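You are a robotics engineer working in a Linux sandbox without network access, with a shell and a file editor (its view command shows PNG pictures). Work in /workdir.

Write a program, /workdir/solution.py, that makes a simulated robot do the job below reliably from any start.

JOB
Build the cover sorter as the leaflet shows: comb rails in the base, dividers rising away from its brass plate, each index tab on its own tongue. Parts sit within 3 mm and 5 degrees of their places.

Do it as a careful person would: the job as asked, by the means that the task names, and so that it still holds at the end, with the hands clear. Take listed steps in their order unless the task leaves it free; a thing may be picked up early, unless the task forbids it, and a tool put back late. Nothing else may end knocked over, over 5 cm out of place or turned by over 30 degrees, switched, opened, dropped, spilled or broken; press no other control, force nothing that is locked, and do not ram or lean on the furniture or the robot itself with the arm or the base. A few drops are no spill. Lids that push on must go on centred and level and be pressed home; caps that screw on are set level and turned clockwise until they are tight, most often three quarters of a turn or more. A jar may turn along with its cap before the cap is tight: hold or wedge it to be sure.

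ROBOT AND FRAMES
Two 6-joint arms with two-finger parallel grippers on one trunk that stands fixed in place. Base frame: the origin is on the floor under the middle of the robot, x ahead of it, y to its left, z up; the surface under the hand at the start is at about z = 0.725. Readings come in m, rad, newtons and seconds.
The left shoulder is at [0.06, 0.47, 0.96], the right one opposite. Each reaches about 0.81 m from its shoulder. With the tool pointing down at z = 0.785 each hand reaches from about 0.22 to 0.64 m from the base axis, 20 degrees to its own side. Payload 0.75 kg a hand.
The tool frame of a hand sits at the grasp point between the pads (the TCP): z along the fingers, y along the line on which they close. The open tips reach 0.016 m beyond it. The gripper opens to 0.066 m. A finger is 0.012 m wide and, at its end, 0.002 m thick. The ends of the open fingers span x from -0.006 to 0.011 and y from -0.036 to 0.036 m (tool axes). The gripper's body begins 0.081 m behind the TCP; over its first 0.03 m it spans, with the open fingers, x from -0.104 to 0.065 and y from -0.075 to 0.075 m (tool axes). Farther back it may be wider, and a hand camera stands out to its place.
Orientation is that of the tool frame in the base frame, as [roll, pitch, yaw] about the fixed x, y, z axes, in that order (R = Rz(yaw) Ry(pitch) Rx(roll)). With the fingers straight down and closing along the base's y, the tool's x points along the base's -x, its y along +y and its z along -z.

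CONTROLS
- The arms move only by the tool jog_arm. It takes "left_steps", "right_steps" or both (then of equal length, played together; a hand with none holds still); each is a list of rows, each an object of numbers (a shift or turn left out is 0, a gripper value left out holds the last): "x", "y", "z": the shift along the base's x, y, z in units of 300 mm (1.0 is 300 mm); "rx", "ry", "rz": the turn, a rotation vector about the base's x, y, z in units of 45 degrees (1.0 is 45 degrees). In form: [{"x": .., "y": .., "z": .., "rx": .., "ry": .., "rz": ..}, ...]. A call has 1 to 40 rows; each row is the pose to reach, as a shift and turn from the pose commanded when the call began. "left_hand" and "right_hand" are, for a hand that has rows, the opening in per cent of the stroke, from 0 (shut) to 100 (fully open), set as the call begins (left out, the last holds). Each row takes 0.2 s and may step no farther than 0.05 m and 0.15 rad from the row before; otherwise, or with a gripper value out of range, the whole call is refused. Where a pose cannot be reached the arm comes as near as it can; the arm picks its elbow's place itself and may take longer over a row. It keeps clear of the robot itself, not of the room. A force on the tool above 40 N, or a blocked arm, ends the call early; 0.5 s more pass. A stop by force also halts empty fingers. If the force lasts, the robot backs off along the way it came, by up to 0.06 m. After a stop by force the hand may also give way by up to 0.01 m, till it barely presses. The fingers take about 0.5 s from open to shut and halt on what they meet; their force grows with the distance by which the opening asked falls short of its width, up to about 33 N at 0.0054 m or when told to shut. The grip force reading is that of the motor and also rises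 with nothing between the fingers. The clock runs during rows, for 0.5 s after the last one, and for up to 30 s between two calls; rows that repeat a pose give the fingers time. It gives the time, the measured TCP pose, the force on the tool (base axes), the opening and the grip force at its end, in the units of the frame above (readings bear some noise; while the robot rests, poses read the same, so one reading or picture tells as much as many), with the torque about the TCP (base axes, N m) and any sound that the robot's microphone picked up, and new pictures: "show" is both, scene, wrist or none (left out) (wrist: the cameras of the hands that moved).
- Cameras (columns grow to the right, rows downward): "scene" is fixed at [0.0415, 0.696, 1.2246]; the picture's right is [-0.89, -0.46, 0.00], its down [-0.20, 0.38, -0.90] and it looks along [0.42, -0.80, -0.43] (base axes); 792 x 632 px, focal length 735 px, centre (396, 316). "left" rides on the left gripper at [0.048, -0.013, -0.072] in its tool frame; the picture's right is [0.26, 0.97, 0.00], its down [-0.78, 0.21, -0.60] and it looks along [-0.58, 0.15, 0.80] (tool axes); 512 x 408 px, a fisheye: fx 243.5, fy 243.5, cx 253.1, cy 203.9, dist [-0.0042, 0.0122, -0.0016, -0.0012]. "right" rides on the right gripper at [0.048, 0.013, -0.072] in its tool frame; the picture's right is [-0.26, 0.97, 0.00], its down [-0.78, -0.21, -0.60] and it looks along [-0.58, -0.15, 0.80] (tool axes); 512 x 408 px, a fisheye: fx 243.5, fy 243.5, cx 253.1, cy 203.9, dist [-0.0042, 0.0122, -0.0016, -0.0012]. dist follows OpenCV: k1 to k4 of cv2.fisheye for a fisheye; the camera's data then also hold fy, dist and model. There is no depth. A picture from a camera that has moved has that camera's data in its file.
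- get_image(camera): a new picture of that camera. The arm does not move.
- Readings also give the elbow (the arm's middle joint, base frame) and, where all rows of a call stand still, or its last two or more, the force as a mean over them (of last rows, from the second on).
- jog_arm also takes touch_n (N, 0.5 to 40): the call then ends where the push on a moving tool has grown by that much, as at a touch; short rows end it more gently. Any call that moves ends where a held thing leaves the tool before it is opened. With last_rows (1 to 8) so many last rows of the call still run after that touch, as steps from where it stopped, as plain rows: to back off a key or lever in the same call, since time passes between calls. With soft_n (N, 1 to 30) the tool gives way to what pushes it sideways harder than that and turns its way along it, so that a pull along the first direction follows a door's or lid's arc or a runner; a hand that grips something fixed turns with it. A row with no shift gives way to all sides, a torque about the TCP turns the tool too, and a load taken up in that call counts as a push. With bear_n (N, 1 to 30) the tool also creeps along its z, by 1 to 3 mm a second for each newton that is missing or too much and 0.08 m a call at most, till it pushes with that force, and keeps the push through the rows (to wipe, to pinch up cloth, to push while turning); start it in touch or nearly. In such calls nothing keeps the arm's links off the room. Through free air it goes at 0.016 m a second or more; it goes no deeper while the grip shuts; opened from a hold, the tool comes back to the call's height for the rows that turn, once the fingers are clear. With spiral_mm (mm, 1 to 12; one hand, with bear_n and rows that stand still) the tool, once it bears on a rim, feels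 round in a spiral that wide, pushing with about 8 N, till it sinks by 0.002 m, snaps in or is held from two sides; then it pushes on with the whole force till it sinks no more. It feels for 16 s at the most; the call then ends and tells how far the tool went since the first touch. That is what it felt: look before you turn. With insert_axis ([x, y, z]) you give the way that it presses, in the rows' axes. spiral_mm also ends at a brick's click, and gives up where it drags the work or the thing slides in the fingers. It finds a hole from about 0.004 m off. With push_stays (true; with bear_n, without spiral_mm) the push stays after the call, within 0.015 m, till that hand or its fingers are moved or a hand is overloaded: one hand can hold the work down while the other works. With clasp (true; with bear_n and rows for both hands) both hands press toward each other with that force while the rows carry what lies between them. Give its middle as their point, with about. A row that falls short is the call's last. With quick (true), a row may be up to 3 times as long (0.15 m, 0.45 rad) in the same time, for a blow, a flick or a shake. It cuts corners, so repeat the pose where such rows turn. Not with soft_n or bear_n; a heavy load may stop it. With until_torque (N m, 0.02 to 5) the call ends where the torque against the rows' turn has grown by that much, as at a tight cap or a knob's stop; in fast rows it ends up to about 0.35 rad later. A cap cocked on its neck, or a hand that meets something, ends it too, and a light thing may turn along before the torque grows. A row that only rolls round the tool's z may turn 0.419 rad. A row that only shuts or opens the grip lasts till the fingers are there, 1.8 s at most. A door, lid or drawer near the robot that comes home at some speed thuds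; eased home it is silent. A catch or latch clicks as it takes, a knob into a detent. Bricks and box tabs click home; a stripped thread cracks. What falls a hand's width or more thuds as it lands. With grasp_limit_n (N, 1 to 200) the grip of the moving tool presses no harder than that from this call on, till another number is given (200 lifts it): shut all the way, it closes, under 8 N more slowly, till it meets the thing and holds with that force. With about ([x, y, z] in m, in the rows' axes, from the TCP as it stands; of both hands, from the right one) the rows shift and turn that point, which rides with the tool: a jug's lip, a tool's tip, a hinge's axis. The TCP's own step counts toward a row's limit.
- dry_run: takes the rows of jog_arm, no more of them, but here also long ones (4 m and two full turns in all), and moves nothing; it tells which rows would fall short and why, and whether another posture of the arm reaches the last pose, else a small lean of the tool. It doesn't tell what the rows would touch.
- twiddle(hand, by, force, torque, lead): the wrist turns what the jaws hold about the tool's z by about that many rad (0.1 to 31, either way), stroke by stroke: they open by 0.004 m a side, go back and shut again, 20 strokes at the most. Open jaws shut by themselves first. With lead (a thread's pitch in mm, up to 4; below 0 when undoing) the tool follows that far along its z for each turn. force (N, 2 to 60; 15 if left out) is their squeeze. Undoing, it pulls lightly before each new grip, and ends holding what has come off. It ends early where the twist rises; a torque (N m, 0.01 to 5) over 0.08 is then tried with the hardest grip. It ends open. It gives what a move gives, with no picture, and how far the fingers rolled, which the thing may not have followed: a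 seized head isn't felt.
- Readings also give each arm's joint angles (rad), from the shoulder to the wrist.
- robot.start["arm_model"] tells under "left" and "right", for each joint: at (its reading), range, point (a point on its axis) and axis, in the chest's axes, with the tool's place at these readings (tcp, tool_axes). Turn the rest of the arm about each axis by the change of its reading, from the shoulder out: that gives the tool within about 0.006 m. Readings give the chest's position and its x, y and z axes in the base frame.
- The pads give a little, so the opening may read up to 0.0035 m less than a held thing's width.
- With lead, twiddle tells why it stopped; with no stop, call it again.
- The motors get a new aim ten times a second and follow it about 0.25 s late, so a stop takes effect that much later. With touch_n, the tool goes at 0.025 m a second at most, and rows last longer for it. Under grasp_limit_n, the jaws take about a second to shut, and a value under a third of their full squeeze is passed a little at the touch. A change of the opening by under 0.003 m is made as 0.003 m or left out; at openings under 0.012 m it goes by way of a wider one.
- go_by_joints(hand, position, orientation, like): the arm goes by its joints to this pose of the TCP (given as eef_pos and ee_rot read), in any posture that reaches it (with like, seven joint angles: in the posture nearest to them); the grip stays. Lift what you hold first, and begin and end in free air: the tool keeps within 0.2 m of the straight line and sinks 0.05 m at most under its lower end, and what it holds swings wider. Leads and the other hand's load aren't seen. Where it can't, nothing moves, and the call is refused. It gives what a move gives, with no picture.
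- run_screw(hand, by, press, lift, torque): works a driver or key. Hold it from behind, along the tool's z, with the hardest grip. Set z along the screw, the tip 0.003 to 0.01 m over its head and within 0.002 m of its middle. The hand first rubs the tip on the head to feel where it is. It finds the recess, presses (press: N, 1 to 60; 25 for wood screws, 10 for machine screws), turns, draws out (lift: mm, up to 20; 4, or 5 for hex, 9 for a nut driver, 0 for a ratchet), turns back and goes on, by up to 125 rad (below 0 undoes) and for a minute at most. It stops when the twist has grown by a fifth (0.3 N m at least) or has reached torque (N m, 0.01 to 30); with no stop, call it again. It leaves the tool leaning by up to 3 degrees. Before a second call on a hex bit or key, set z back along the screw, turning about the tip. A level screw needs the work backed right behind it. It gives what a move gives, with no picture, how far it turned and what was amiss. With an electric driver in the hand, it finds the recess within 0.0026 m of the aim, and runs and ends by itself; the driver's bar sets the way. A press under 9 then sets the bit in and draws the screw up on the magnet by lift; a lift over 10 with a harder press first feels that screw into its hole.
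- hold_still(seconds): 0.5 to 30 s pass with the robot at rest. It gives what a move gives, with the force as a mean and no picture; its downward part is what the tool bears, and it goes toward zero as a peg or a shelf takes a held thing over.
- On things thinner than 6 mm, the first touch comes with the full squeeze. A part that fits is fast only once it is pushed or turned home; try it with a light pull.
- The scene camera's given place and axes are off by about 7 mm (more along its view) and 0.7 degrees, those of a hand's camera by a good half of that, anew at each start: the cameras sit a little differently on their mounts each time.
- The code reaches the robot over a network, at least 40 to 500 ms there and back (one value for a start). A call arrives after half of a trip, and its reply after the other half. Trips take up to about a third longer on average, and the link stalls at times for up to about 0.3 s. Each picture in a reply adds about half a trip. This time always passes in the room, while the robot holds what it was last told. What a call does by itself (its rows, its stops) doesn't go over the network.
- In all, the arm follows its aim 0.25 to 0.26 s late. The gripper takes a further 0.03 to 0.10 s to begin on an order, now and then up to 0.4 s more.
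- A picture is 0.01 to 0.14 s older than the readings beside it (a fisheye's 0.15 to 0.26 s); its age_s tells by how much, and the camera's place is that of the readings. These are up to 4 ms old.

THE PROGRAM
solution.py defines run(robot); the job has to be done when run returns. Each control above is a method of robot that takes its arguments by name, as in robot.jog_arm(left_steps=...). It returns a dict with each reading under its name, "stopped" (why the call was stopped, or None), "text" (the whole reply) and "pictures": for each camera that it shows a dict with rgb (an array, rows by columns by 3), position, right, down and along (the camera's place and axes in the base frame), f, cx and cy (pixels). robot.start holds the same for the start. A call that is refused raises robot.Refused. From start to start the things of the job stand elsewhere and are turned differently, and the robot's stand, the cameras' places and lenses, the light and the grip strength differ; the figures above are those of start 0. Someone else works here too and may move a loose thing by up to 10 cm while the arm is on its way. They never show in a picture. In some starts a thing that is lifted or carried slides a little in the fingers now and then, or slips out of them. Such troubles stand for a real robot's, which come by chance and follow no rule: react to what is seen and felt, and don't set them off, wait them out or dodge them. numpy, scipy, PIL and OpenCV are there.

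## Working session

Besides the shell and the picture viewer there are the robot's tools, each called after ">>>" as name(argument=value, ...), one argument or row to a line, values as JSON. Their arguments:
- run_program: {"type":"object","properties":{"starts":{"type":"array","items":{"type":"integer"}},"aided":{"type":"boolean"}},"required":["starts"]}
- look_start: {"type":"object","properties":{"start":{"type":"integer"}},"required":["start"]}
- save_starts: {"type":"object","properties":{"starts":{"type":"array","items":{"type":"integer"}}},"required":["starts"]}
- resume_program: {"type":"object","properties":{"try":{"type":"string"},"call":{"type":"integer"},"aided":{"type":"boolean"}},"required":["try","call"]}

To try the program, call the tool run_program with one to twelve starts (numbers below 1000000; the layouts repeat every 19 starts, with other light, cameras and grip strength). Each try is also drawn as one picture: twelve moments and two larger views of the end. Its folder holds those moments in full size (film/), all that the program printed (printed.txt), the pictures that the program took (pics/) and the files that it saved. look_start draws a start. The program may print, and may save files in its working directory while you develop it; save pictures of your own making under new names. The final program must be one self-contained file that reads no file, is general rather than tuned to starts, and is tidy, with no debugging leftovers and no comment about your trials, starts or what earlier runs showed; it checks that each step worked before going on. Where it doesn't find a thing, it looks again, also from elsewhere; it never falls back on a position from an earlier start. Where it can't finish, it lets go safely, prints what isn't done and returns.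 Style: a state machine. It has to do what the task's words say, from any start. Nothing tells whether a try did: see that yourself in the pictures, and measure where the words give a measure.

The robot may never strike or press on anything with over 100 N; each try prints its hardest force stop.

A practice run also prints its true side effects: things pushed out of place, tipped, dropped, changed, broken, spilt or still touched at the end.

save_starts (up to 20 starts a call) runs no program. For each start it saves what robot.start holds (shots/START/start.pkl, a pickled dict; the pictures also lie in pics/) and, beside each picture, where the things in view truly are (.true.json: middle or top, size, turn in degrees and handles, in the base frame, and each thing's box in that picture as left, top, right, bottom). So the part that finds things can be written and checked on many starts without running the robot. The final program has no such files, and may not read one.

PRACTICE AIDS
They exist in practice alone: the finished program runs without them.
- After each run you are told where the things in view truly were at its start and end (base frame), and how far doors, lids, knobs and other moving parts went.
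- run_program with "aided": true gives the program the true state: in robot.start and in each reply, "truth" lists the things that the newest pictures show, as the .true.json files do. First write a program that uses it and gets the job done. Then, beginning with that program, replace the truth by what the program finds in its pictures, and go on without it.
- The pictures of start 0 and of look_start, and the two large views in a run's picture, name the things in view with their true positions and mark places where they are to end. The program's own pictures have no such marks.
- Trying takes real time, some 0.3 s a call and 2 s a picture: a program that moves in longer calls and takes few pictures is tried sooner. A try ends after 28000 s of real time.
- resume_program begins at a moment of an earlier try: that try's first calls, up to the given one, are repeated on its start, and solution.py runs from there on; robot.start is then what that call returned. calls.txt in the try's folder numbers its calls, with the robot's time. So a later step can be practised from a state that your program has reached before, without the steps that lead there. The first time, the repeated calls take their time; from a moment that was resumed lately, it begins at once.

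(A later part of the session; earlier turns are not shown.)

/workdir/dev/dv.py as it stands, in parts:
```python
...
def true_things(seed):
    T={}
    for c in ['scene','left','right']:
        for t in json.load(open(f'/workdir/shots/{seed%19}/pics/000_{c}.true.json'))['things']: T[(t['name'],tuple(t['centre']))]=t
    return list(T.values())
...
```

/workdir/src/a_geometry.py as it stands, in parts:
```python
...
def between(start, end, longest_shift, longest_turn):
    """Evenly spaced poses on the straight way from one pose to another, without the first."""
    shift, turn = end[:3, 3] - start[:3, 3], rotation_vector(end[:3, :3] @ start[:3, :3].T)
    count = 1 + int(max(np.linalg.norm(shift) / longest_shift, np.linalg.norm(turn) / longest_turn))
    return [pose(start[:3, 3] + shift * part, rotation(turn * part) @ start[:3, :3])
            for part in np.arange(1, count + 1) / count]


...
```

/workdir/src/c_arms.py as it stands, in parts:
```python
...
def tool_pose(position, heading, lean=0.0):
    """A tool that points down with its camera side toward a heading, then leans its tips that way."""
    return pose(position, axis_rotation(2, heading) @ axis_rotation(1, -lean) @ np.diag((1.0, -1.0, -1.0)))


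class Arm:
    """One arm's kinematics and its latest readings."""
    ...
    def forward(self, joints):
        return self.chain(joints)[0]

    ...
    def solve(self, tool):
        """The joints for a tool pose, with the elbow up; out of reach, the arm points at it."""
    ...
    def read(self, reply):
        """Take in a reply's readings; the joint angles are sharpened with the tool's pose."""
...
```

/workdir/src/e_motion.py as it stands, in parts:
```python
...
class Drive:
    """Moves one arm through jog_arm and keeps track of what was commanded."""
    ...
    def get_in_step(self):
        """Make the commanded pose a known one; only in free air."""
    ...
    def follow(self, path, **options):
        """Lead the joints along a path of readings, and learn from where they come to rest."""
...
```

```bash
cd /workdir; cat src/d_world.py src/e_motion.py
```

```text
# --------------------------------------------------------------------------------------
# The world: one Kalman filter over the arms' errors and the poses of all things
# --------------------------------------------------------------------------------------
OFFSET_SPREAD = (0.025, 0.018, 0.02, 0.055, 0.035, 0.045)
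SAG_SPREAD = (1e-6, 0.0015, 0.001, 0.012, 0.02, 1e-6)
PLAY_SPREAD = np.array((0.0012, 0.0015, 0.0012, 0.003, 0.003, 0.002))
READING_SPREAD = 0.0004
MOUNT_SPREAD = (0.0035, 0.0035, 0.0045, 0.004, 0.004, 0.004)
PIXEL_SPREAD = 0.9


def on_table(shift, turn):
    """The spreads of a thing that stands on the table."""
    return (shift, shift, 1e-4, 5e-4, 5e-4, turn)


class Body:
    """A frame that rides on a parent (a hand, another body or the room), maybe with a shape."""

    def __init__(self, name, shape, local, parent, slots):
        self.name, self.shape, self.local, self.parent, self.slots = name, shape, local, parent, slots
        self.present = shape is not None

    def pose(self):
        return self.local if self.parent is None else self.parent.pose() @ self.local

    def twists(self, size):
        """How each entry of the filter's state moves this body."""
        twists = np.zeros((6, size)) if self.parent is None else self.parent.twists(size)
        twists[:, self.slots] += frame_twists(self.pose())
        return twists

    def shift(self, change):
        self.local = self.local @ nudge(change[self.slots])


class Hand:
    """Where a tool truly is: the arm's readings plus each joint's offset, sag and play."""

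    def __init__(self, arm, slots):
        self.arm, self.name, self.slots = arm, arm.name, slots
        self.local = np.zeros(18)
        self.camera = None
        self.take_reading()

    def take_reading(self):
        self.joints = self.arm.joints
        self.loads = self.arm.loads(self.joints)
        self._chain = (None, None)

    def error(self, joints=None):
        """True minus read joint angles, here or at other joint angles."""
        loads = self.loads if joints is None else self.arm.loads(joints)
        return self.local[:6] + self.local[6:12] * loads + self.local[12:]

    def chain(self):
        if self._chain[0] is not self.local:
            self._chain = (self.local, self.arm.chain(self.joints + self.error()))
        return self._chain[1]

    def pose(self):
        return self.chain()[0]

    def twists(self, size):
        _, axes, points = self.chain()
        joint_twists = np.r_[np.cross(points, axes).T, axes.T]
        twists = np.zeros((6, size))
        twists[:, self.slots] = np.hstack([joint_twists, joint_twists * self.loads, joint_twists])
        return twists

    def shift(self, change):
        self.local = self.local + change[self.slots]


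class Sighting:
    """The edge points of some bodies that a camera ought to see, and where in the picture."""

    def __init__(self, picture, camera, bodies, hiders, spacing=3.0):
        self.picture, self.camera, self.bodies = picture, camera, bodies
        eye = camera.pose()
        found = [np.zeros((0, 7))]
        for number, body in enumerate(bodies):
            shape, place = body.shape, body.pose()
            seen_from = inverse(eye) @ place
            to_eye = inverse(seen_from)[:3, 3] - shape.points
            chosen = np.flatnonzero(((to_eye * shape.normals_a).sum(axis=1) > 0) | ((to_eye * shape.normals_b).sum(axis=1) > 0))
            pixels = picture.project(transform(seen_from, shape.points[chosen]))
            further = picture.project(transform(seen_from, shape.points[chosen] + 1e-4 * shape.directions[chosen]))
            apart = np.linalg.norm(further - pixels, axis=1) / 1e-4 * shape.strides[chosen]
            chosen = chosen[(apart >= spacing) & (picture.lookup(picture.usable, pixels) > 0)]
            found.append(np.c_[transform(place, shape.points[chosen]), shape.directions[chosen] @ place[:3, :3].T,
                               np.full(len(chosen), number)])
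        found = np.concatenate(found)
        for hider in hiders:
            into = inverse(hider.pose())
            found = found[~hider.shape.hides(transform(into, eye[:3, 3]), transform(into, found[:, :3]))]
        self.owner = found[:, 6].astype(int)
        self.local = np.zeros((len(found), 3))
        self.local_directions = np.zeros((len(found), 3))
        for number, body in enumerate(bodies):
            mine, place = self.owner == number, body.pose()
            self.local[mine] = transform(inverse(place), found[mine, :3])
            self.local_directions[mine] = found[mine, 3:6] @ place[:3, :3]
        self.refresh()

    def refresh(self):
        """Project the points anew, and find how world twists move their pixels."""
        points, directions = np.zeros_like(self.local), np.zeros_like(self.local)
        for number, body in enumerate(self.bodies):
            mine, place = self.owner == number, body.pose()
            points[mine] = transform(place, self.local[mine])
            directions[mine] = self.local_directions[mine] @ place[:3, :3].T
        into = inverse(self.camera.pose())
        self.pixels = self.picture.project(transform(into, points))
        slopes = np.stack([self.picture.project(transform(into, points + 1e-5 * axis)) - self.pixels
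                           for axis in np.eye(3)], axis=2) / 1e-5
        tangents = np.einsum("nij,nj->ni", slopes, directions)
        self.normals = tangents[:, ::-1] * (-1, 1) / (np.linalg.norm(tangents, axis=1, keepdims=True) + 1e-9)
        self.flow = np.concatenate([slopes, np.cross(points[:, None], slopes)], axis=2)
        self.wrenches = np.einsum("ni,nij->nj", self.normals, self.flow)

    def crowded(self):
        """Points with another edge so close beside them that the two blur into one."""
        crowded = np.zeros(len(self.pixels), bool)
        if len(self.pixels) > 1:
            a, b = cKDTree(self.pixels).query_pairs(3.6, output_type="ndarray").T
            beside = np.abs(((self.pixels[a] - self.pixels[b]) * self.normals[a]).sum(axis=1))
            parallel = np.abs((self.normals[a] * self.normals[b]).sum(axis=1)) > 0.9
            close = parallel & (beside > 0.3) & (beside < 2.4)
            crowded[a[close]] = crowded[b[close]] = True
        return crowded


class World:
    def __init__(self, arms):
        self.covariance = np.zeros((0, 0))
        self.frames = []
        self.random = np.random.default_rng(0)
        self.hands = {}
        for name, arm in arms.items():
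            hand = Hand(arm, self._allot(np.r_[OFFSET_SPREAD, SAG_SPREAD, PLAY_SPREAD]))
            self.frames.append(hand)
            self.hands[name] = hand
            self.impose(hand, None, arm.forward(arm.joints), (0.004, 0.004, 0.005, 1, 1, 1))

    def _allot(self, spreads):
        size = len(self.covariance)
        self.covariance = np.pad(self.covariance, (0, len(spreads)))
        self.covariance[size:, size:] = np.diag(np.square(spreads))
        return slice(size, size + len(spreads))

    def add(self, name, shape, local, parent, spreads):
        body = Body(name, shape, local, parent, self._allot(spreads))
        self.frames.append(body)
        return body

    def solids(self):
        return [frame for frame in self.frames if isinstance(frame, Body) and frame.present]

    def twists(self, frame):
        return frame.twists(len(self.covariance))

    def loosen(self, body, spreads):
        """The body may have moved by about this much, in its own axes."""
        self.covariance[body.slots, body.slots] += np.diag(np.square(spreads))

    def put(self, body, local, parent, spreads):
        """Forget what was known of a body and set it down anew."""
        body.local, body.parent = local, parent
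        self.covariance[body.slots] = 0
        self.covariance[:, body.slots] = 0
        self.loosen(body, spreads)

    def attach(self, body, parent):
        """From now on the body rides on another parent; it stays where it is."""
        place, moved_by = body.pose(), self.twists(body)
        if parent is not None:
            moved_by -= self.twists(parent)
        change = np.eye(len(self.covariance))
        change[body.slots] = np.linalg.solve(frame_twists(place), moved_by)
        self.covariance = change @ self.covariance @ change.T
        body.local, body.parent = place if parent is None else inverse(parent.pose()) @ place, parent

    def _own_moves(self, frame, relative_to):
        moved_by = self.twists(frame) - (0 if relative_to is None else self.twists(relative_to))
        return np.linalg.solve(frame_twists(frame.pose()), moved_by)

    def spread(self, frame, relative_to=None):
        """How well a frame's pose is known, in its own axes."""
        moved_by = self._own_moves(frame, relative_to)
        return np.sqrt(np.diag(moved_by @ self.covariance @ moved_by.T))

    def impose(self, frame, relative_to, local, spreads):
        """Learn that a frame has this pose relative to another one (or the room), within these spreads."""
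        off = inverse(frame.pose()) @ (local if relative_to is None else relative_to.pose() @ local)
        moved_by = self._own_moves(frame, relative_to)
        shared = moved_by @ self.covariance
        gain = np.linalg.solve(shared @ moved_by.T + np.diag(np.square(spreads)), shared).T
        self.restore(self.snapshot(), gain @ np.r_[off[:3, 3], rotation_vector(off)])
        self.covariance -= gain @ shared

    def take_readings(self):
        """A joint's play is partly forgotten as the arm moves."""
        for hand in self.hands.values():
            kept = np.exp(-np.abs(hand.arm.joints - hand.joints).max() / 0.3)
            play = slice(hand.slots.stop - 6, hand.slots.stop)
            hand.local = hand.local * np.r_[np.ones(12), np.full(6, kept)]
            self.covariance[play] *= kept
            self.covariance[:, play] *= kept
            self.covariance[play, play] += np.diag((1 - kept ** 2) * PLAY_SPREAD ** 2)
            hand.take_reading()

    def snapshot(self):
        return [frame.local for frame in self.frames], self.covariance.copy()

    def restore(self, snapshot, change=None):
        """Go back to a snapshot, and then on by a change of the state."""
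        for frame, local in zip(self.frames, snapshot[0]):
            frame.local = local
            if change is not None:
                frame.shift(change)
        self.covariance = snapshot[1].copy()

    def mask_fingers(self, picture, hand):
        into = inverse(hand.camera.local)
        mask = np.zeros_like(picture.usable)
        for side in (-1, 1):
            for piece in FINGER_PIECES:
                corners = transform(into, (piece + EY * hand.arm.opening / 2) * (1, side, 1))
                outline = cv2.convexHull(picture.project(corners).astype(np.float32))
                cv2.fillConvexPoly(mask, np.rint(outline).astype(np.int32), 1)
        picture.usable[cv2.dilate(mask, np.ones((9, 9), np.uint8)) > 0] = 0

    def _search(self, sighting, moved_by, covariance):
        """The change of the state, within what is unknown, that lays a body's edges on the picture's."""
        values, vectors = np.linalg.eigh(moved_by @ covariance @ moved_by.T)
        root = vectors * np.sqrt(np.maximum(values, 1e-16))
        some = self.random.permutation(len(sighting.pixels))[:160]
        flow, pixels, normals = sighting.flow[some] @ root, sighting.pixels[some], sighting.normals[some]
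        _, sizes, directions = np.linalg.svd(flow.reshape(-1, 6) / np.sqrt(len(some)))
        if sizes[0] < 0.6:
            return np.zeros(len(covariance))
        guesses = np.r_[np.zeros((1, 6)), 1.3 * self.random.standard_normal((int(min(3000, 60 + 25 * sizes[0] ** 2)), 6))]
        blur = max(1.0, sizes[0] / 4)
        while True:
            distance = sighting.picture.edge_distance(pixels + np.einsum("nij,gj->gni", flow, guesses), normals)
            score = np.exp(-0.5 * (distance / blur) ** 2).mean(axis=1) - 0.006 * (guesses ** 2).sum(axis=1)
            guesses = guesses[np.argsort(-score)[:max(6, len(guesses) // 25)]]
            if blur < 0.8:
                break
            steps = self.random.standard_normal((len(guesses) * 20, 6)) * np.minimum(0.7, 0.7 * blur / sizes) @ directions
            guesses = np.r_[guesses, np.repeat(guesses, 20, axis=0) + steps]
            blur *= 0.75
        return covariance @ moved_by.T @ np.linalg.solve(root.T, guesses[0])

    def _refine(self, sighting, prior, change, reaches):
        """Gauss-Newton on the edges; returns the change, the new covariance and each point's agreement."""
        trust = np.where(sighting.crowded(), 0.1, 1.0) / PIXEL_SPREAD ** 2
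        prior_information = np.linalg.inv(prior[1])
        for reach in reaches:
            self.restore(prior, change)
            sighting.refresh()
            offset, clarity = sighting.picture.find_edges(sighting.pixels, sighting.normals, reach)
            jacobian, eye = np.zeros((len(offset), len(change))), self.twists(sighting.camera)
            for number, body in enumerate(sighting.bodies):
                mine = sighting.owner == number
                jacobian[mine] = sighting.wrenches[mine] @ (self.twists(body) - eye)
            step = np.zeros(len(change))
            for scale in (0.6 * reach, 0.4 * reach):
                weight = trust * clarity / (1 + ((offset - jacobian @ step) / scale) ** 2) ** 2
                information = prior_information + jacobian.T @ (weight[:, None] * jacobian)
                step = np.linalg.solve(information, jacobian.T @ (weight * offset) - prior_information @ change)
            change = change + step
        self.restore(prior, change)
        return change, np.linalg.inv(information), (np.abs(offset - jacobian @ step) < 1.0) * np.minimum(1, 2 * clarity)

    def observe(self, picture, camera, bodies, least=0.5):
        """Fit the bodies, one after the other and then together, to a picture, and learn from it.

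        Returns for each body the share of its edges that were found and the number of points looked at.
        """
        for hand in self.hands.values():
            play = slice(hand.slots.stop - 6, hand.slots.stop)
            self.covariance[play, play] += np.eye(6) * READING_SPREAD ** 2
        before, total, report, matched = self.snapshot(), np.zeros(len(self.covariance)), {}, []
        for body in bodies:
            sighting = Sighting(picture, camera, [body], self.solids())
            report[body] = (0.0, len(sighting.pixels))
            if len(sighting.pixels) < 12:
                continue
            prior = self.snapshot()
            change = self._search(sighting, self.twists(body) - self.twists(camera), prior[1])
            self.restore(prior, change)
            sighting = Sighting(picture, camera, [body], self.solids())
            if len(sighting.pixels) >= 12:
                change, covariance, agreement = self._refine(sighting, prior, change, (3, 2, 2))
                report[body] = (agreement.mean(), len(agreement))
            if report[body][0] >= least:
                self.covariance, total = covariance, total + change
                matched.append(body)
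            else:
                self.restore(prior)
        if matched:
            sighting = Sighting(picture, camera, matched, self.solids())
            _, covariance, agreement = self._refine(sighting, before, total, (2, 2))
            self.covariance = (covariance + covariance.T) / 2
            for number, body in enumerate(matched):
                mine = sighting.owner == number
                report[body] = (agreement[mine].sum() / max(1, mine.sum()), mine.sum())
        return report


# --------------------------------------------------------------------------------------
# Motion. A joint rests within a band round its aim; the aim is led by that much.
# --------------------------------------------------------------------------------------
SAG_UNLOADED = np.array([0, 0.005, 0, 0, -0.001, 0])
SAG_PER_LOAD = np.array([0, 0.0024, 0.0017, 0, 0.009, 0])
BAND_UNLOADED = np.array([0.0022, 0.0056, 0.003, 0.0025, 0.003, 0.0025])
BAND_PER_LOAD = np.array([0, 0.0018, 0.001, 0, 0.003, 0])
LONGEST_SPAN = 0.602


class Drive:
    """Moves one arm through jog_arm and keeps track of what was commanded."""

    def __init__(self, robot, arm, listener):
        self.robot, self.arm, self.listener = robot, arm, listener
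        self.command = arm.forward(arm.joints)
        self.in_step = False
        self.trim = np.zeros((2, 6))

    def aim(self):
        return self.arm.solve(self.command)

    def band(self, joints):
        """The leads with which the joints slide backward and forward."""
        loads = self.arm.loads(joints)
        sag, width = SAG_UNLOADED + SAG_PER_LOAD * loads, BAND_UNLOADED + BAND_PER_LOAD * np.abs(loads)
        return self.trim[0] - sag - width, self.trim[1] - sag + width

    def get_in_step(self):
        """Make the commanded pose a known one; only in free air."""
        target = self.arm.forward(self.arm.joints + np.mean(self.band(self.arm.joints), axis=0))
        like = np.insert(self.arm.joints * self.arm.signs, 2, 0)
        self.listener(self.robot.go_by_joints(
            hand=self.arm.name, position=target[:3, 3].tolist(), like=like.tolist(),
            orientation=Rotation.from_matrix(target[:3, :3]).as_euler("xyz").tolist()))
        self.command, self.in_step = target, True

    def send(self, aims, hold=1, opening=None, show=None):
        """Command these joint vectors one after the other. Returns the reply of the last call."""
        poses, last = [], self.command
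        for target in self.arm.forward(np.array(aims)):
            wrist = self.arm.wrist(target)
            target[:3, 3] -= wrist * max(0, 1 - LONGEST_SPAN / np.linalg.norm(wrist))
            poses += between(last, target, 0.045, 0.14)
            last = target
        poses += [last] * hold
        while poses:
            count = next((k for k, target in enumerate(poses[:40]) if turn_between(self.command, target) > 2.8), 40)
            batch, poses = poses[:count], poses[count:]
            arguments = {self.arm.name + "_steps": [self._row(target) for target in batch]}
            if opening is not None:
                arguments[self.arm.name + "_hand"] = float(np.clip(100 * opening / FULL_OPENING, 0, 100))
            if show and not poses:
                arguments["show"] = show
            reply = self.robot.jog_arm(**arguments)
            self.command = batch[-1]
            self.listener(reply)
            if reply["stopped"] or "out of reach" in reply["text"]:
                self.command, self.in_step = self.arm.forward(self.arm.joints), False
                break
        return reply

    def _row(self, target):
        shift = (target[:3, 3] - self.command[:3, 3]) / 0.3
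        turn = rotation_vector(target[:3, :3] @ self.command[:3, :3].T) / (np.pi / 4)
        return dict(zip(("x", "y", "z", "rx", "ry", "rz"), np.r_[shift, turn].tolist()))

    def follow(self, path, **options):
        """Lead the joints along a path of readings, and learn from where they come to rest."""
        last, aims, run = self.arm.joints, [], np.zeros(6)
        backward, forward = self.band(last)
        share = np.clip((self.aim() - last - backward) / (forward - backward), 0, 1)
        for joints in path:
            step, last = joints - last, joints
            run = np.where(step * run < 0, 0, run) + step
            share = np.clip(share + step / 0.003, 0, 1)
            backward, forward = self.band(joints)
            aims.append(joints + backward + share * (forward - backward))
        reply = self.send(aims, **options)
        if self.in_step:
            miss = np.clip(last - self.arm.joints, -0.006, 0.006)
            self.trim += 0.15 * miss * np.array([run < -0.015, run > 0.015])
        return reply
```

```bash
cd /workdir; cat dev/dv.py dev/e5.py dev/logwrap.py build.sh dev/t7.py dev/mont.py
```

```text
# dev helpers: load src, build a world from truth, overlays
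import glob, pickle, json, sys, time
for _f in sorted(glob.glob('/workdir/src/*.py')): exec(compile(open(_f).read(),_f,'exec'))
sys.path.insert(0,'/workdir/dev')
from mont import mont
np.set_printoptions(precision=4,suppress=True,linewidth=190)
def load(run):
    L=pickle.load(open(glob.glob(f'/workdir/runs/{run}*')[0]+'/log.pkl','rb')); return L
def overlay(w,pic,cam,bodies=None,z=2,mask=True):
    im=cv2.resize(pic.rgb[...,::-1].copy(),None,fx=z,fy=z,interpolation=cv2.INTER_CUBIC)
    if mask:
        cs,_=cv2.findContours(cv2.resize(pic.usable,None,fx=z,fy=z,interpolation=cv2.INTER_NEAREST),cv2.RETR_LIST,cv2.CHAIN_APPROX_SIMPLE); cv2.drawContours(im,cs,-1,(0,0,255),1)
    s=Sighting(pic,cam,bodies if bodies is not None else [b for b in w.solids() if len(b.shape.points)],w.solids(),spacing=5)
    for u in s.pixels: cv2.circle(im,tuple((((u+.5)*z-.5)*8).round().astype(int)),7,(255,255,0),-1,cv2.LINE_AA,3)
    return im
def rectify(pic,Tc,M,xr,yr,res):
    xs=np.arange(xr[0],xr[1],res); ys=np.arange(yr[1],yr[0],-res)
    P=xs[None,:,None]*EX+ys[:,None,None]*EY
    U=pic.project(transform(inverse(Tc)@M,P)).astype(np.float32)
    return cv2.remap(np.ascontiguousarray(pic.rgb[...,::-1]),U[...,0],U[...,1],cv2.INTER_CUBIC)
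def rep(r): return ' '.join(f'{b.name}:{a:.2f}/{n}' for b,(a,n) in r.items() if n>=12)
def true_things(seed):
    T={}
    for c in ['scene','left','right']:
        for t in json.load(open(f'/workdir/shots/{seed%19}/pics/000_{c}.true.json'))['things']: T[(t['name'],tuple(t['centre']))]=t
    return list(T.values())
def tpose(t): return upright(t['centre'][0],t['centre'][1],t['foot_top_z'][0],np.radians(t['yaw']))
def truth_world(start,seed,racks=True):
    arms={h:Arm(h,start) for h in('left','right')}; w=World(arms); T=true_things(seed); B={}
    for h,H in w.hands.items():
        H.camera=w.add(h+'cam',None,inverse(arms[h].forward(arms[h].joints))@Picture(start['pictures'][h]).given_pose,H,MOUNT_SPREAD)
        f=w.add('fingers',finger_shape(H.arm.opening),np.eye(4),H,[2e-4]*3+[1e-3]*3); f.present=False; w.fr=w.observe(Picture(start['pictures'][h]),H.camera,[f])
    B['base']=w.add('base',base_shape(),tpose([t for t in T if 'base' in t['name']][0]),None,on_table(.0005,.006))
    R=[tpose(t) for t in T if 'rail' in t['name']]; c=(R[0][:3,3]+R[1][:3,3])/2
    B['rrack']=w.add('rrack',block_shape(RAIL_RACK_SIZE),upright(c[0],c[1],TABLE_Z,yaw_of(R[0])),None,on_table(.0005,.006))
    for k,s in enumerate((-1,1)): B[f'rail{k}']=w.add(f'rail{k}',rail_shape(),pose((0,s*RAIL_RACK_PITCH/2,RACK_FLOOR)),B['rrack'],(.001,.001,.0002,.005,.001,.003))
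    D=[tpose(t) for t in T if 'divider' in t['name']]; c=np.mean([d[:3,3] for d in D],0)
    B['drack']=w.add('drack',block_shape(DIVIDER_RACK_SIZE),upright(c[0],c[1],TABLE_Z,yaw_of(D[0])),None,on_table(.0005,.006))
    for k,r in enumerate(RACK_ORDER): B[f'd{r}']=w.add(f'd{r}',divider_shape(r),pose((0,(k-3)*DIVIDER_RACK_PITCH,RACK_FLOOR)),B['drack'],(.001,.001,.0002,.005,.001,.003))
    for t in T:
        if 'tab' in t['name']: n=t['name'].split()[0]; B[n]=w.add(n,block_shape(TAB_SIZE),tpose(t),None,on_table(.0005,.006))
    return arms,w,B


def run(robot):
    arms={h:Arm(h,robot.start) for h in('left','right')}
    def listen(r):
        for a in arms.values(): a.read(r)
    D={h:Drive(robot,a,listen) for h,a in arms.items()}
    rec=[]
    def go(h,p,hd,lean,op=None,show='wrist'):
        a=arms[h]; q=a.solve(tool_pose(p,np.radians(hd),np.radians(lean))); q0=a.joints
        n=int(max(abs(q-q0)/[.07,.08,.12,.14,.14,.14]))+2; u=np.arange(1,n+1)/n
        r=D[h].follow(q0+(q-q0)*u[:,None],hold=2,opening=op,show=show)
        rec.append((h,q0,q,D[h].aim(),a.joints,D[h].in_step))
        if not D[h].in_step: print(h,p,r['stopped'],r['text'][:150]); D[h].get_in_step()
    for d in D.values(): d.get_in_step()
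    go('right',(.36,-.40,1.02),180,-10)
    go('left',(.34,.05,1.02),180,-10)
    go('left',(.26,.10,.98),180,0)
    go('left',(.34,.16,1.0),-90,10)
    go('left',(.45,.22,1.0),-90,10,.03)
    go('left',(.44,.30,1.0),180,-20,.066)
    go('left',(.36,.30,1.0),-20,10,.01)
    go('left',(.30,.36,1.0),180,0,.066)
    go('right',(.36,-.22,1.05),180,-10)
    go('right',(.42,-.22,1.05),90,10,.03)
    go('right',(.40,-.10,1.0),90,20,.01)
    go('right',(.26,-.10,.98),180,0,.066)
    go('right',(.44,-.30,1.05),45,10)
    import pickle; pickle.dump(rec,open('rec.pkl','wb'))


import pickle as _pickle, time as _time, traceback as _tb
class _Logged:
    def __init__(s, robot):
        s._r = robot; s.start = robot.start; s.Refused = robot.Refused; s.log = [('start', {}, robot.start)]; s.notes = {}
    def __getattr__(s, name):
        f = getattr(s._r, name)
        def call(**k):
            try: r = f(**k)
            except s.Refused as e:
                s.log.append((name, k, {'refused': str(e)})); raise
            s.log.append((name, k, r)); return r
        return call
_real_run = run
def run(robot):
    w = _Logged(robot); t0 = _time.time()
    try: _real_run(w)
    except Exception: print(_tb.format_exc()[-900:])
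    finally:
        _pickle.dump(w.log, open('log.pkl', 'wb')); print('wall %.0f cpu %.0f' % (_time.time() - t0, _time.process_time()))
#!/bin/bash
# usage: build.sh [experiment files...]  (with logging wrapper) | build.sh final
cd /workdir
if [ "$1" = final ]; then cat src/*.py > solution.py; else cat src/*.py "$@" dev/logwrap.py > solution.py; fi
python -c "compile(open('solution.py').read(),'solution.py','exec')"
exec(open('/workdir/dev/dv.py').read())
V,FM=pickle.load(open('dev/fing.pkl','rb')); ims=[]; rr=[]; out={}
for seed in (1,3,5,7,9,10,11,13,14,16,17,18):
    L=pickle.load(open(f'runs/008_start{seed}/log.pkl','rb')); arms,w,B=truth_world(L[0][2],seed); keep=[];S=[]
    print(seed,rep(w.fr),[np.round((H.camera.local-FM[seed,h])[:3,3]*1e3,1) for h,H in w.hands.items()],end=' ')
    for i,(n,k,r) in enumerate(L):
        for a in arms.values(): a.read(r)
        w.take_readings()
        for c,p in (r.get('pictures') or {}).items():
            if c=='scene': continue
            pic=Picture(p); H=w.hands[c]; w.mask_fingers(pic,H)
            R=w.observe(pic,H.camera,[b for n,b in B.items() if 'rack' not in n]); S+=[a for a,n in R.values() if n>=12]
            keep.append((i,c,H.camera.pose(),H.arm.opening))
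            if seed==9 and len(keep) in(4,7,9,11,12,13): ims.append(overlay(w,pic,H.camera,z=1.25))
    out[seed]=dict(keep=keep,mount={h:H.camera.local for h,H in w.hands.items()},B={n:b.pose() for n,b in B.items()})
    print('agree %.2f low %d/%d'%(np.median(S),sum(np.array(S)<.5),len(S)))
pickle.dump(out,open('dev/k008.pkl','wb'))
mont(ims,'dev/m1.png',3,1)
import sys, cv2, numpy as np
def mont(files, out, cols, scale=1.0, labels=None):
    ims=[cv2.imread(f) if isinstance(f,str) else f for f in files]
    ims=[cv2.resize(i,None,fx=scale,fy=scale,interpolation=cv2.INTER_AREA if scale<1 else cv2.INTER_CUBIC) for i in ims]
    h=max(i.shape[0] for i in ims); w=max(i.shape[1] for i in ims)
    rows=(len(ims)+cols-1)//cols
    M=np.zeros((rows*h,cols*w,3),np.uint8)
    for k,i in enumerate(ims):
        r,c=divmod(k,cols); M[r*h:r*h+i.shape[0],c*w:c*w+i.shape[1]]=i
        t=labels[k] if labels else (files[k][-32:] if isinstance(files[k],str) else str(k))
        cv2.putText(M,t,(c*w+3,r*h+14),0,0.45,(0,255,255),1)
    cv2.imwrite(out,M)
if __name__=='__main__':
    mont(sys.argv[4:],sys.argv[1],int(sys.argv[2]),float(sys.argv[3]))
```

View /workdir/start0/pics/000_scene.png

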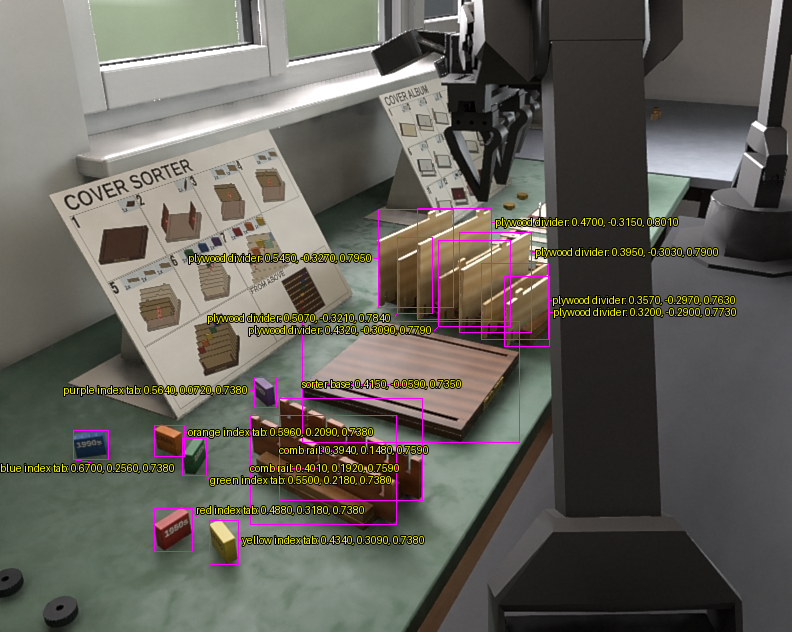

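```bash
cd /workdir; cat dev/lay.py | head -60; python - <<'E'
exec(open('dev/dv.py').read())
for t in true_things(0): print({k:v for k,v in t.items() if k!='box'})
E
```

```text
exec(open('/workdir/dev/dv.py').read())
ims=[]
for s in range(19):
    T=true_things(s); im=np.full((330,480,3),255,np.uint8)
    P=lambda p:(int(240-(p[1]-.05)*380),int(320-(p[0]-.05)*380))
    for h in(-.47,.47): cv2.circle(im,P((.06,h)),int(.58*380),(200,200,200),1)
    cv2.line(im,P((.21,-1)),P((.21,1)),(0,0,0),1)
    for t in T:
        if 'size' not in t or 'yaw' not in t: continue
        M=upright(*t['centre'],np.radians(t['yaw'])); a,b=np.array(t['size'][:2])/2
        c=transform(M,[(a,b,0),(-a,b,0),(-a,-b,0),(a,-b,0)])
        col={'red':(0,0,255),'orange':(0,140,255),'yellow':(0,210,210),'green':(0,150,0),'blue':(255,0,0),'purple':(200,0,200)}.get(t['name'].split()[0],(60,60,60))
        cv2.polylines(im,[np.array([P(p) for p in c])],True,col,2 if 'tab' in t['name'] else 1)
        if 'base' in t['name']:
            cv2.line(im,P(transform(M,(-.03,-.11,0))),P(transform(M,(.03,-.11,0))),(0,200,255),4); b0=t
    ims.append(im); print(s,b0['centre'][:2],b0['yaw'],sorted(set(t['name'] for t in T if not any(k in t['name'] for k in('tab','rail','divider','base')))))
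mont(ims,'dev/m1.png',4,1)
{'name': 'sorter base', 'centre': [0.415, -0.059, 0.735], 'size': [0.21, 0.22, 0.02], 'yaw': -89.0, 'tilt': 0, 'foot_top_z': [0.725, 0.745]}
{'name': 'comb rail', 'centre': [0.401, 0.192, 0.759], 'size': [0.196, 0.006, 0.048], 'yaw': -9.0, 'tilt': 0, 'foot_top_z': [0.735, 0.783]}
{'name': 'comb rail', 'centre': [0.394, 0.148, 0.759], 'size': [0.196, 0.006, 0.048], 'yaw': -9.0, 'tilt': 0, 'foot_top_z': [0.735, 0.783]}
{'name': 'plywood divider', 'centre': [0.357, -0.297, 0.763], 'size': [0.204, 0.005, 0.056], 'yaw': -99.0, 'tilt': 0, 'foot_top_z': [0.735, 0.791]}
{'name': 'plywood divider', 'centre': [0.32, -0.29, 0.773], 'size': [0.204, 0.005, 0.077], 'yaw': -99.0, 'tilt': 0, 'foot_top_z': [0.735, 0.812]}
{'name': 'red index tab', 'centre': [0.488, 0.318, 0.738], 'size': [0.032, 0.012, 0.026], 'yaw': -101.0, 'tilt': 0, 'foot_top_z': [0.725, 0.751]}
{'name': 'plywood divider', 'centre': [0.432, -0.309, 0.779], 'size': [0.204, 0.005, 0.088], 'yaw': -99.0, 'tilt': 0, 'foot_top_z': [0.735, 0.823]}
{'name': 'orange index tab', 'centre': [0.596, 0.209, 0.738], 'size': [0.032, 0.012, 0.026], 'yaw': -3.0, 'tilt': 0, 'foot_top_z': [0.725, 0.751]}
{'name': 'plywood divider', 'centre': [0.507, -0.321, 0.784], 'size': [0.204, 0.005, 0.099], 'yaw': -99.0, 'tilt': 0, 'foot_top_z': [0.735, 0.834]}
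{'name': 'yellow index tab', 'centre': [0.434, 0.309, 0.738], 'size': [0.032, 0.012, 0.026], 'yaw': -25.0, 'tilt': 0, 'foot_top_z': [0.725, 0.751]}
{'name': 'plywood divider', 'centre': [0.395, -0.303, 0.79], 'size': [0.204, 0.005, 0.11], 'yaw': -99.0, 'tilt': 0, 'foot_top_z': [0.735, 0.845]}
{'name': 'green index tab', 'centre': [0.55, 0.218, 0.738], 'size': [0.032, 0.012, 0.026], 'yaw': 109.0, 'tilt': 0, 'foot_top_z': [0.725, 0.751]}
{'name': 'plywood divider', 'centre': [0.545, -0.327, 0.795], 'size': [0.204, 0.005, 0.121], 'yaw': -99.0, 'tilt': 0, 'foot_top_z': [0.735, 0.856]}
{'name': 'blue index tab', 'centre': [0.67, 0.256, 0.738], 'size': [0.032, 0.012, 0.026], 'yaw': -137.0, 'tilt': 0, 'foot_top_z': [0.725, 0.751]}
{'name': 'plywood divider', 'centre': [0.47, -0.315, 0.801], 'size': [0.204, 0.005, 0.132], 'yaw': -99.0, 'tilt': 0, 'foot_top_z': [0.735, 0.867]}
{'name': 'purple index tab', 'centre': [0.564, 0.072, 0.738], 'size': [0.032, 0.012, 0.026], 'yaw': 156.0, 'tilt': 0, 'foot_top_z': [0.725, 0.751]}
```

```bash
cd /workdir; export OMP_NUM_THREADS=1; python dev/lay.py >/dev/null
```

```text
(no output)
```

View /workdir/dev/m1.png

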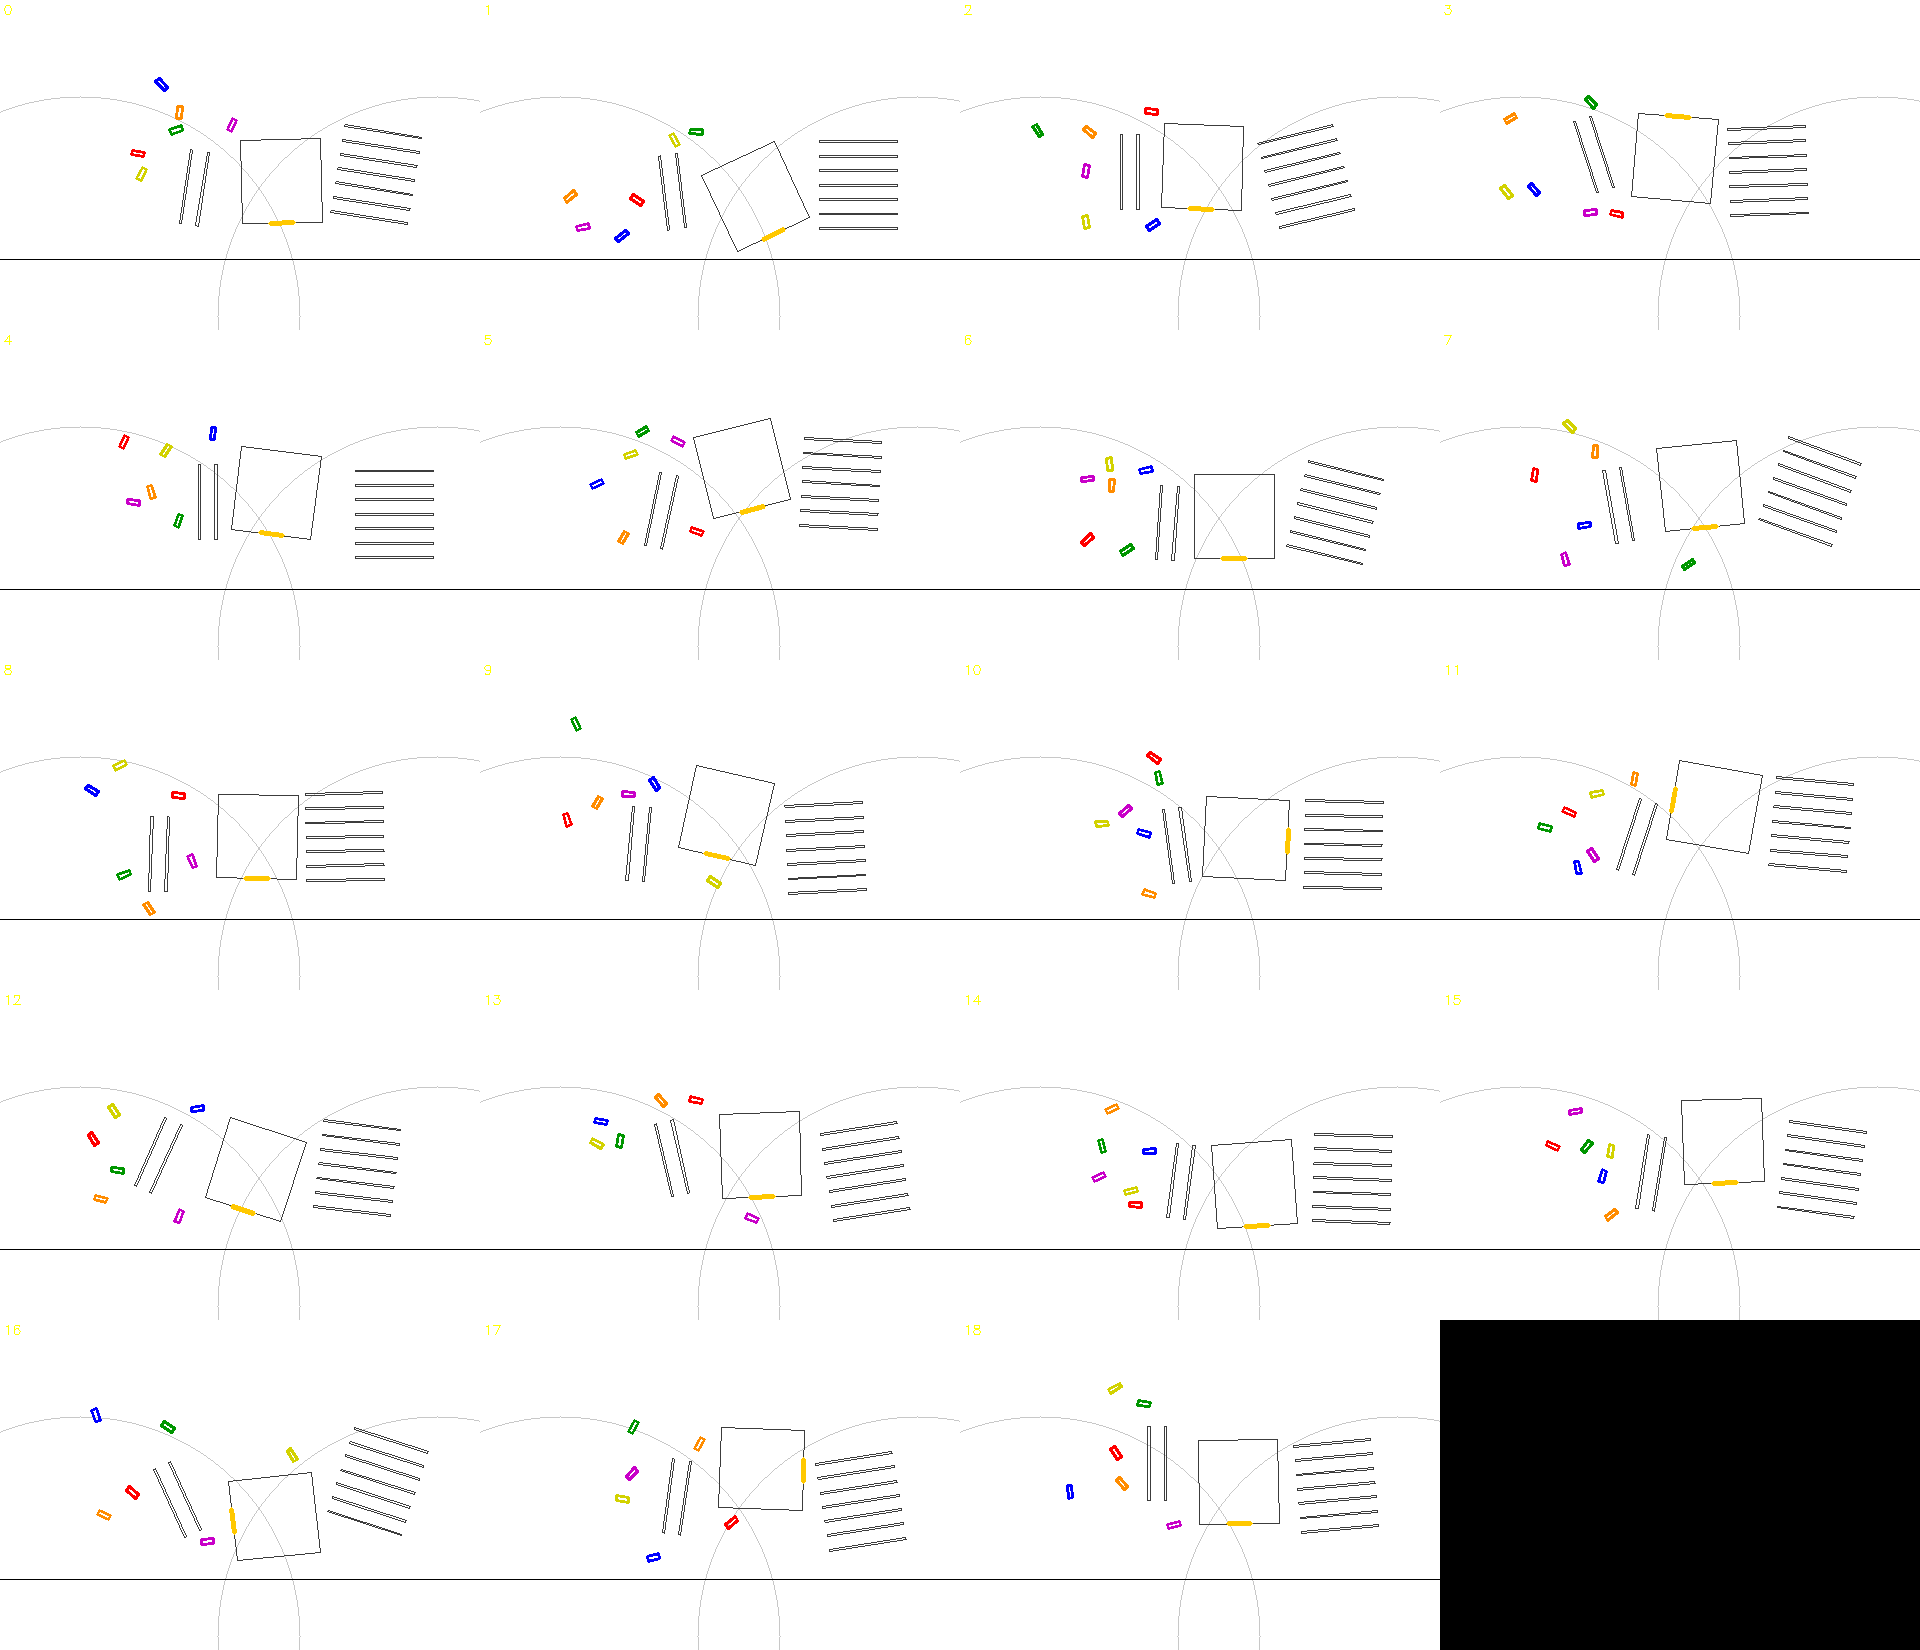

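```bash
cd /workdir; cat > dev/e6.py <<'E'


def run(robot):
    arms={h:Arm(h,robot.start) for h in('left','right')}
    def listen(r):
        for a in arms.values(): a.read(r)
    D={h:Drive(robot,a,listen) for h,a in arms.items()}
    def go(h,p,hd,lean,op=None,show=None,line=0):
        a=arms[h]; T=tool_pose(p,np.radians(hd),np.radians(lean)); q=a.solve(T); q0=a.joints
        n=int(max(abs(q-q0)/[.07,.08,.12,.14,.14,.14]))+2; u=np.arange(1,n+1)/n
        path=q0+(q-q0)*u[:,None] if not line else a.solve(np.array(between(a.forward(q0),T,line,.05)))
        r=D[h].follow(path,hold=2,opening=op,show=show)
        print(h,np.round(p,3),np.round(a.forward(a.joints)[:3,3],4),a.force,r['stopped'])
        if not D[h].in_step: D[h].get_in_step()
    for d in D.values(): d.get_in_step()
    go('left',(.30,.36,1.0),180,0,.066)
    go('right',(.52,-.11,.95),40,35,0)
    go('right',(.55,-.08,.85),40,35,line=.02)
    go('right',(.55,-.08,.747),40,35,line=.01,show='both')
    for x in(.52,.50,.47,.44): go('right',(x,-.08,.747),40,35,line=.004)
    go('right',(.45,-.08,.747),40,35,line=.004)
    go('right',(.45,-.08,.95),40,35,line=.02,show='both')
E
./build.sh dev/e6.py
```

```text
(no output)
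```

>>> run_program(
  starts=[0],
  aided=true,
)

```text
start 0: the program ran to its end; ended at 34 s after 17 calls; force stops 0; side effects: none; picture: runs/009_start0/film.png
truly, at the start (base frame, m): sorter base middle [0.415, -0.059, 0.735], turned -89.0 degrees; comb rail middle [0.401, 0.192, 0.759], turned -9.0 degrees; comb rail middle [0.394, 0.148, 0.759], turned -9.0 degrees; plywood divider middle [0.357, -0.297, 0.763], turned -99.0 degrees; plywood divider middle [0.32, -0.29, 0.773], turned -99.0 degrees; red index tab middle [0.488, 0.318, 0.738], turned -101.0 degrees; plywood divider middle [0.432, -0.309, 0.779], turned -99.0 degrees; orange index tab middle [0.596, 0.209, 0.738], turned -3.0 degrees; plywood divider middle [0.507, -0.321, 0.784], turned -99.0 degrees; yellow index tab middle [0.434, 0.309, 0.738], turned -25.0 degrees; plywood divider middle [0.395, -0.303, 0.79], turned -99.0 degrees; green index tab middle [0.55, 0.218, 0.738], turned 109.0 degrees; plywood divider middle [0.545, -0.327, 0.795], turned -99.0 degrees; blue index tab middle [0.67, 0.256, 0.738], turned -137.0 degrees; plywood divider middle [0.47, -0.315, 0.801], turned -99.0 degrees; purple index tab middle [0.564, 0.072, 0.738], turned 156.0 degrees
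truly, at the end (base frame, m): sorter base middle [0.404, -0.059, 0.735], turned -90.0 degrees; comb rail middle [0.401, 0.192, 0.759], turned -9.0 degrees; comb rail middle [0.394, 0.148, 0.759], turned -9.0 degrees; plywood divider middle [0.356, -0.301, 0.763], turned -99.0 degrees; plywood divider middle [0.319, -0.292, 0.773], turned -99.0 degrees; red index tab middle [0.488, 0.318, 0.738], turned -101.0 degrees; plywood divider middle [0.431, -0.31, 0.779], turned -99.0 degrees; orange index tab middle [0.596, 0.209, 0.738], turned -3.0 degrees; plywood divider middle [0.507, -0.321, 0.784], turned -99.0 degrees; yellow index tab middle [0.434, 0.309, 0.738], turned -25.0 degrees; plywood divider middle [0.394, -0.304, 0.79], turned -99.0 degrees; green index tab middle [0.55, 0.218, 0.738], turned 109.0 degrees; plywood divider middle [0.544, -0.327, 0.795], turned -99.0 degrees; blue index tab middle [0.67, 0.256, 0.738], turned -137.0 degrees; plywood divider middle [0.469, -0.315, 0.801], turned -99.0 degrees; purple index tab middle [0.564, 0.072, 0.738], turned 156.0 degrees
left [0.3  0.36 1.  ] [0.2999 0.3588 0.9993] [ 2.7 -2.5  1.8] None
right [ 0.52 -0.11  0.95] [ 0.5211 -0.1105  0.9501] [-2.5 -2.  -0.1] None
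right [ 0.55 -0.08  0.85] [ 0.5516 -0.0806  0.8492] [-3.4 -2.4  0. ] None
right [ 0.55  -0.08   0.747] [ 0.5492 -0.0793  0.747 ] [-2.5 -2.1  0.7] None
right [ 0.52  -0.08   0.747] [ 0.5274 -0.0828  0.7521] [ 7.8  1.4 -1.3] None
right [ 0.5   -0.08   0.747] [ 0.5137 -0.0844  0.7566] [8.4 1.3 0.6] None
right [ 0.47  -0.08   0.747] [ 0.4973 -0.083   0.7605] [3.9 1.5 0.1] None
right [ 0.44  -0.08   0.747] [ 0.4794 -0.0811  0.7606] [ 4.8  2.5 -0.1] None
right [ 0.45  -0.08   0.747] [ 0.4729 -0.0812  0.7605] [2.8 2.3 0.7] None
right [ 0.45 -0.08  0.95] [ 0.4657 -0.0813  0.8051] [ 2.1  2.1 -2.4] None
wall 53 cpu 1
```

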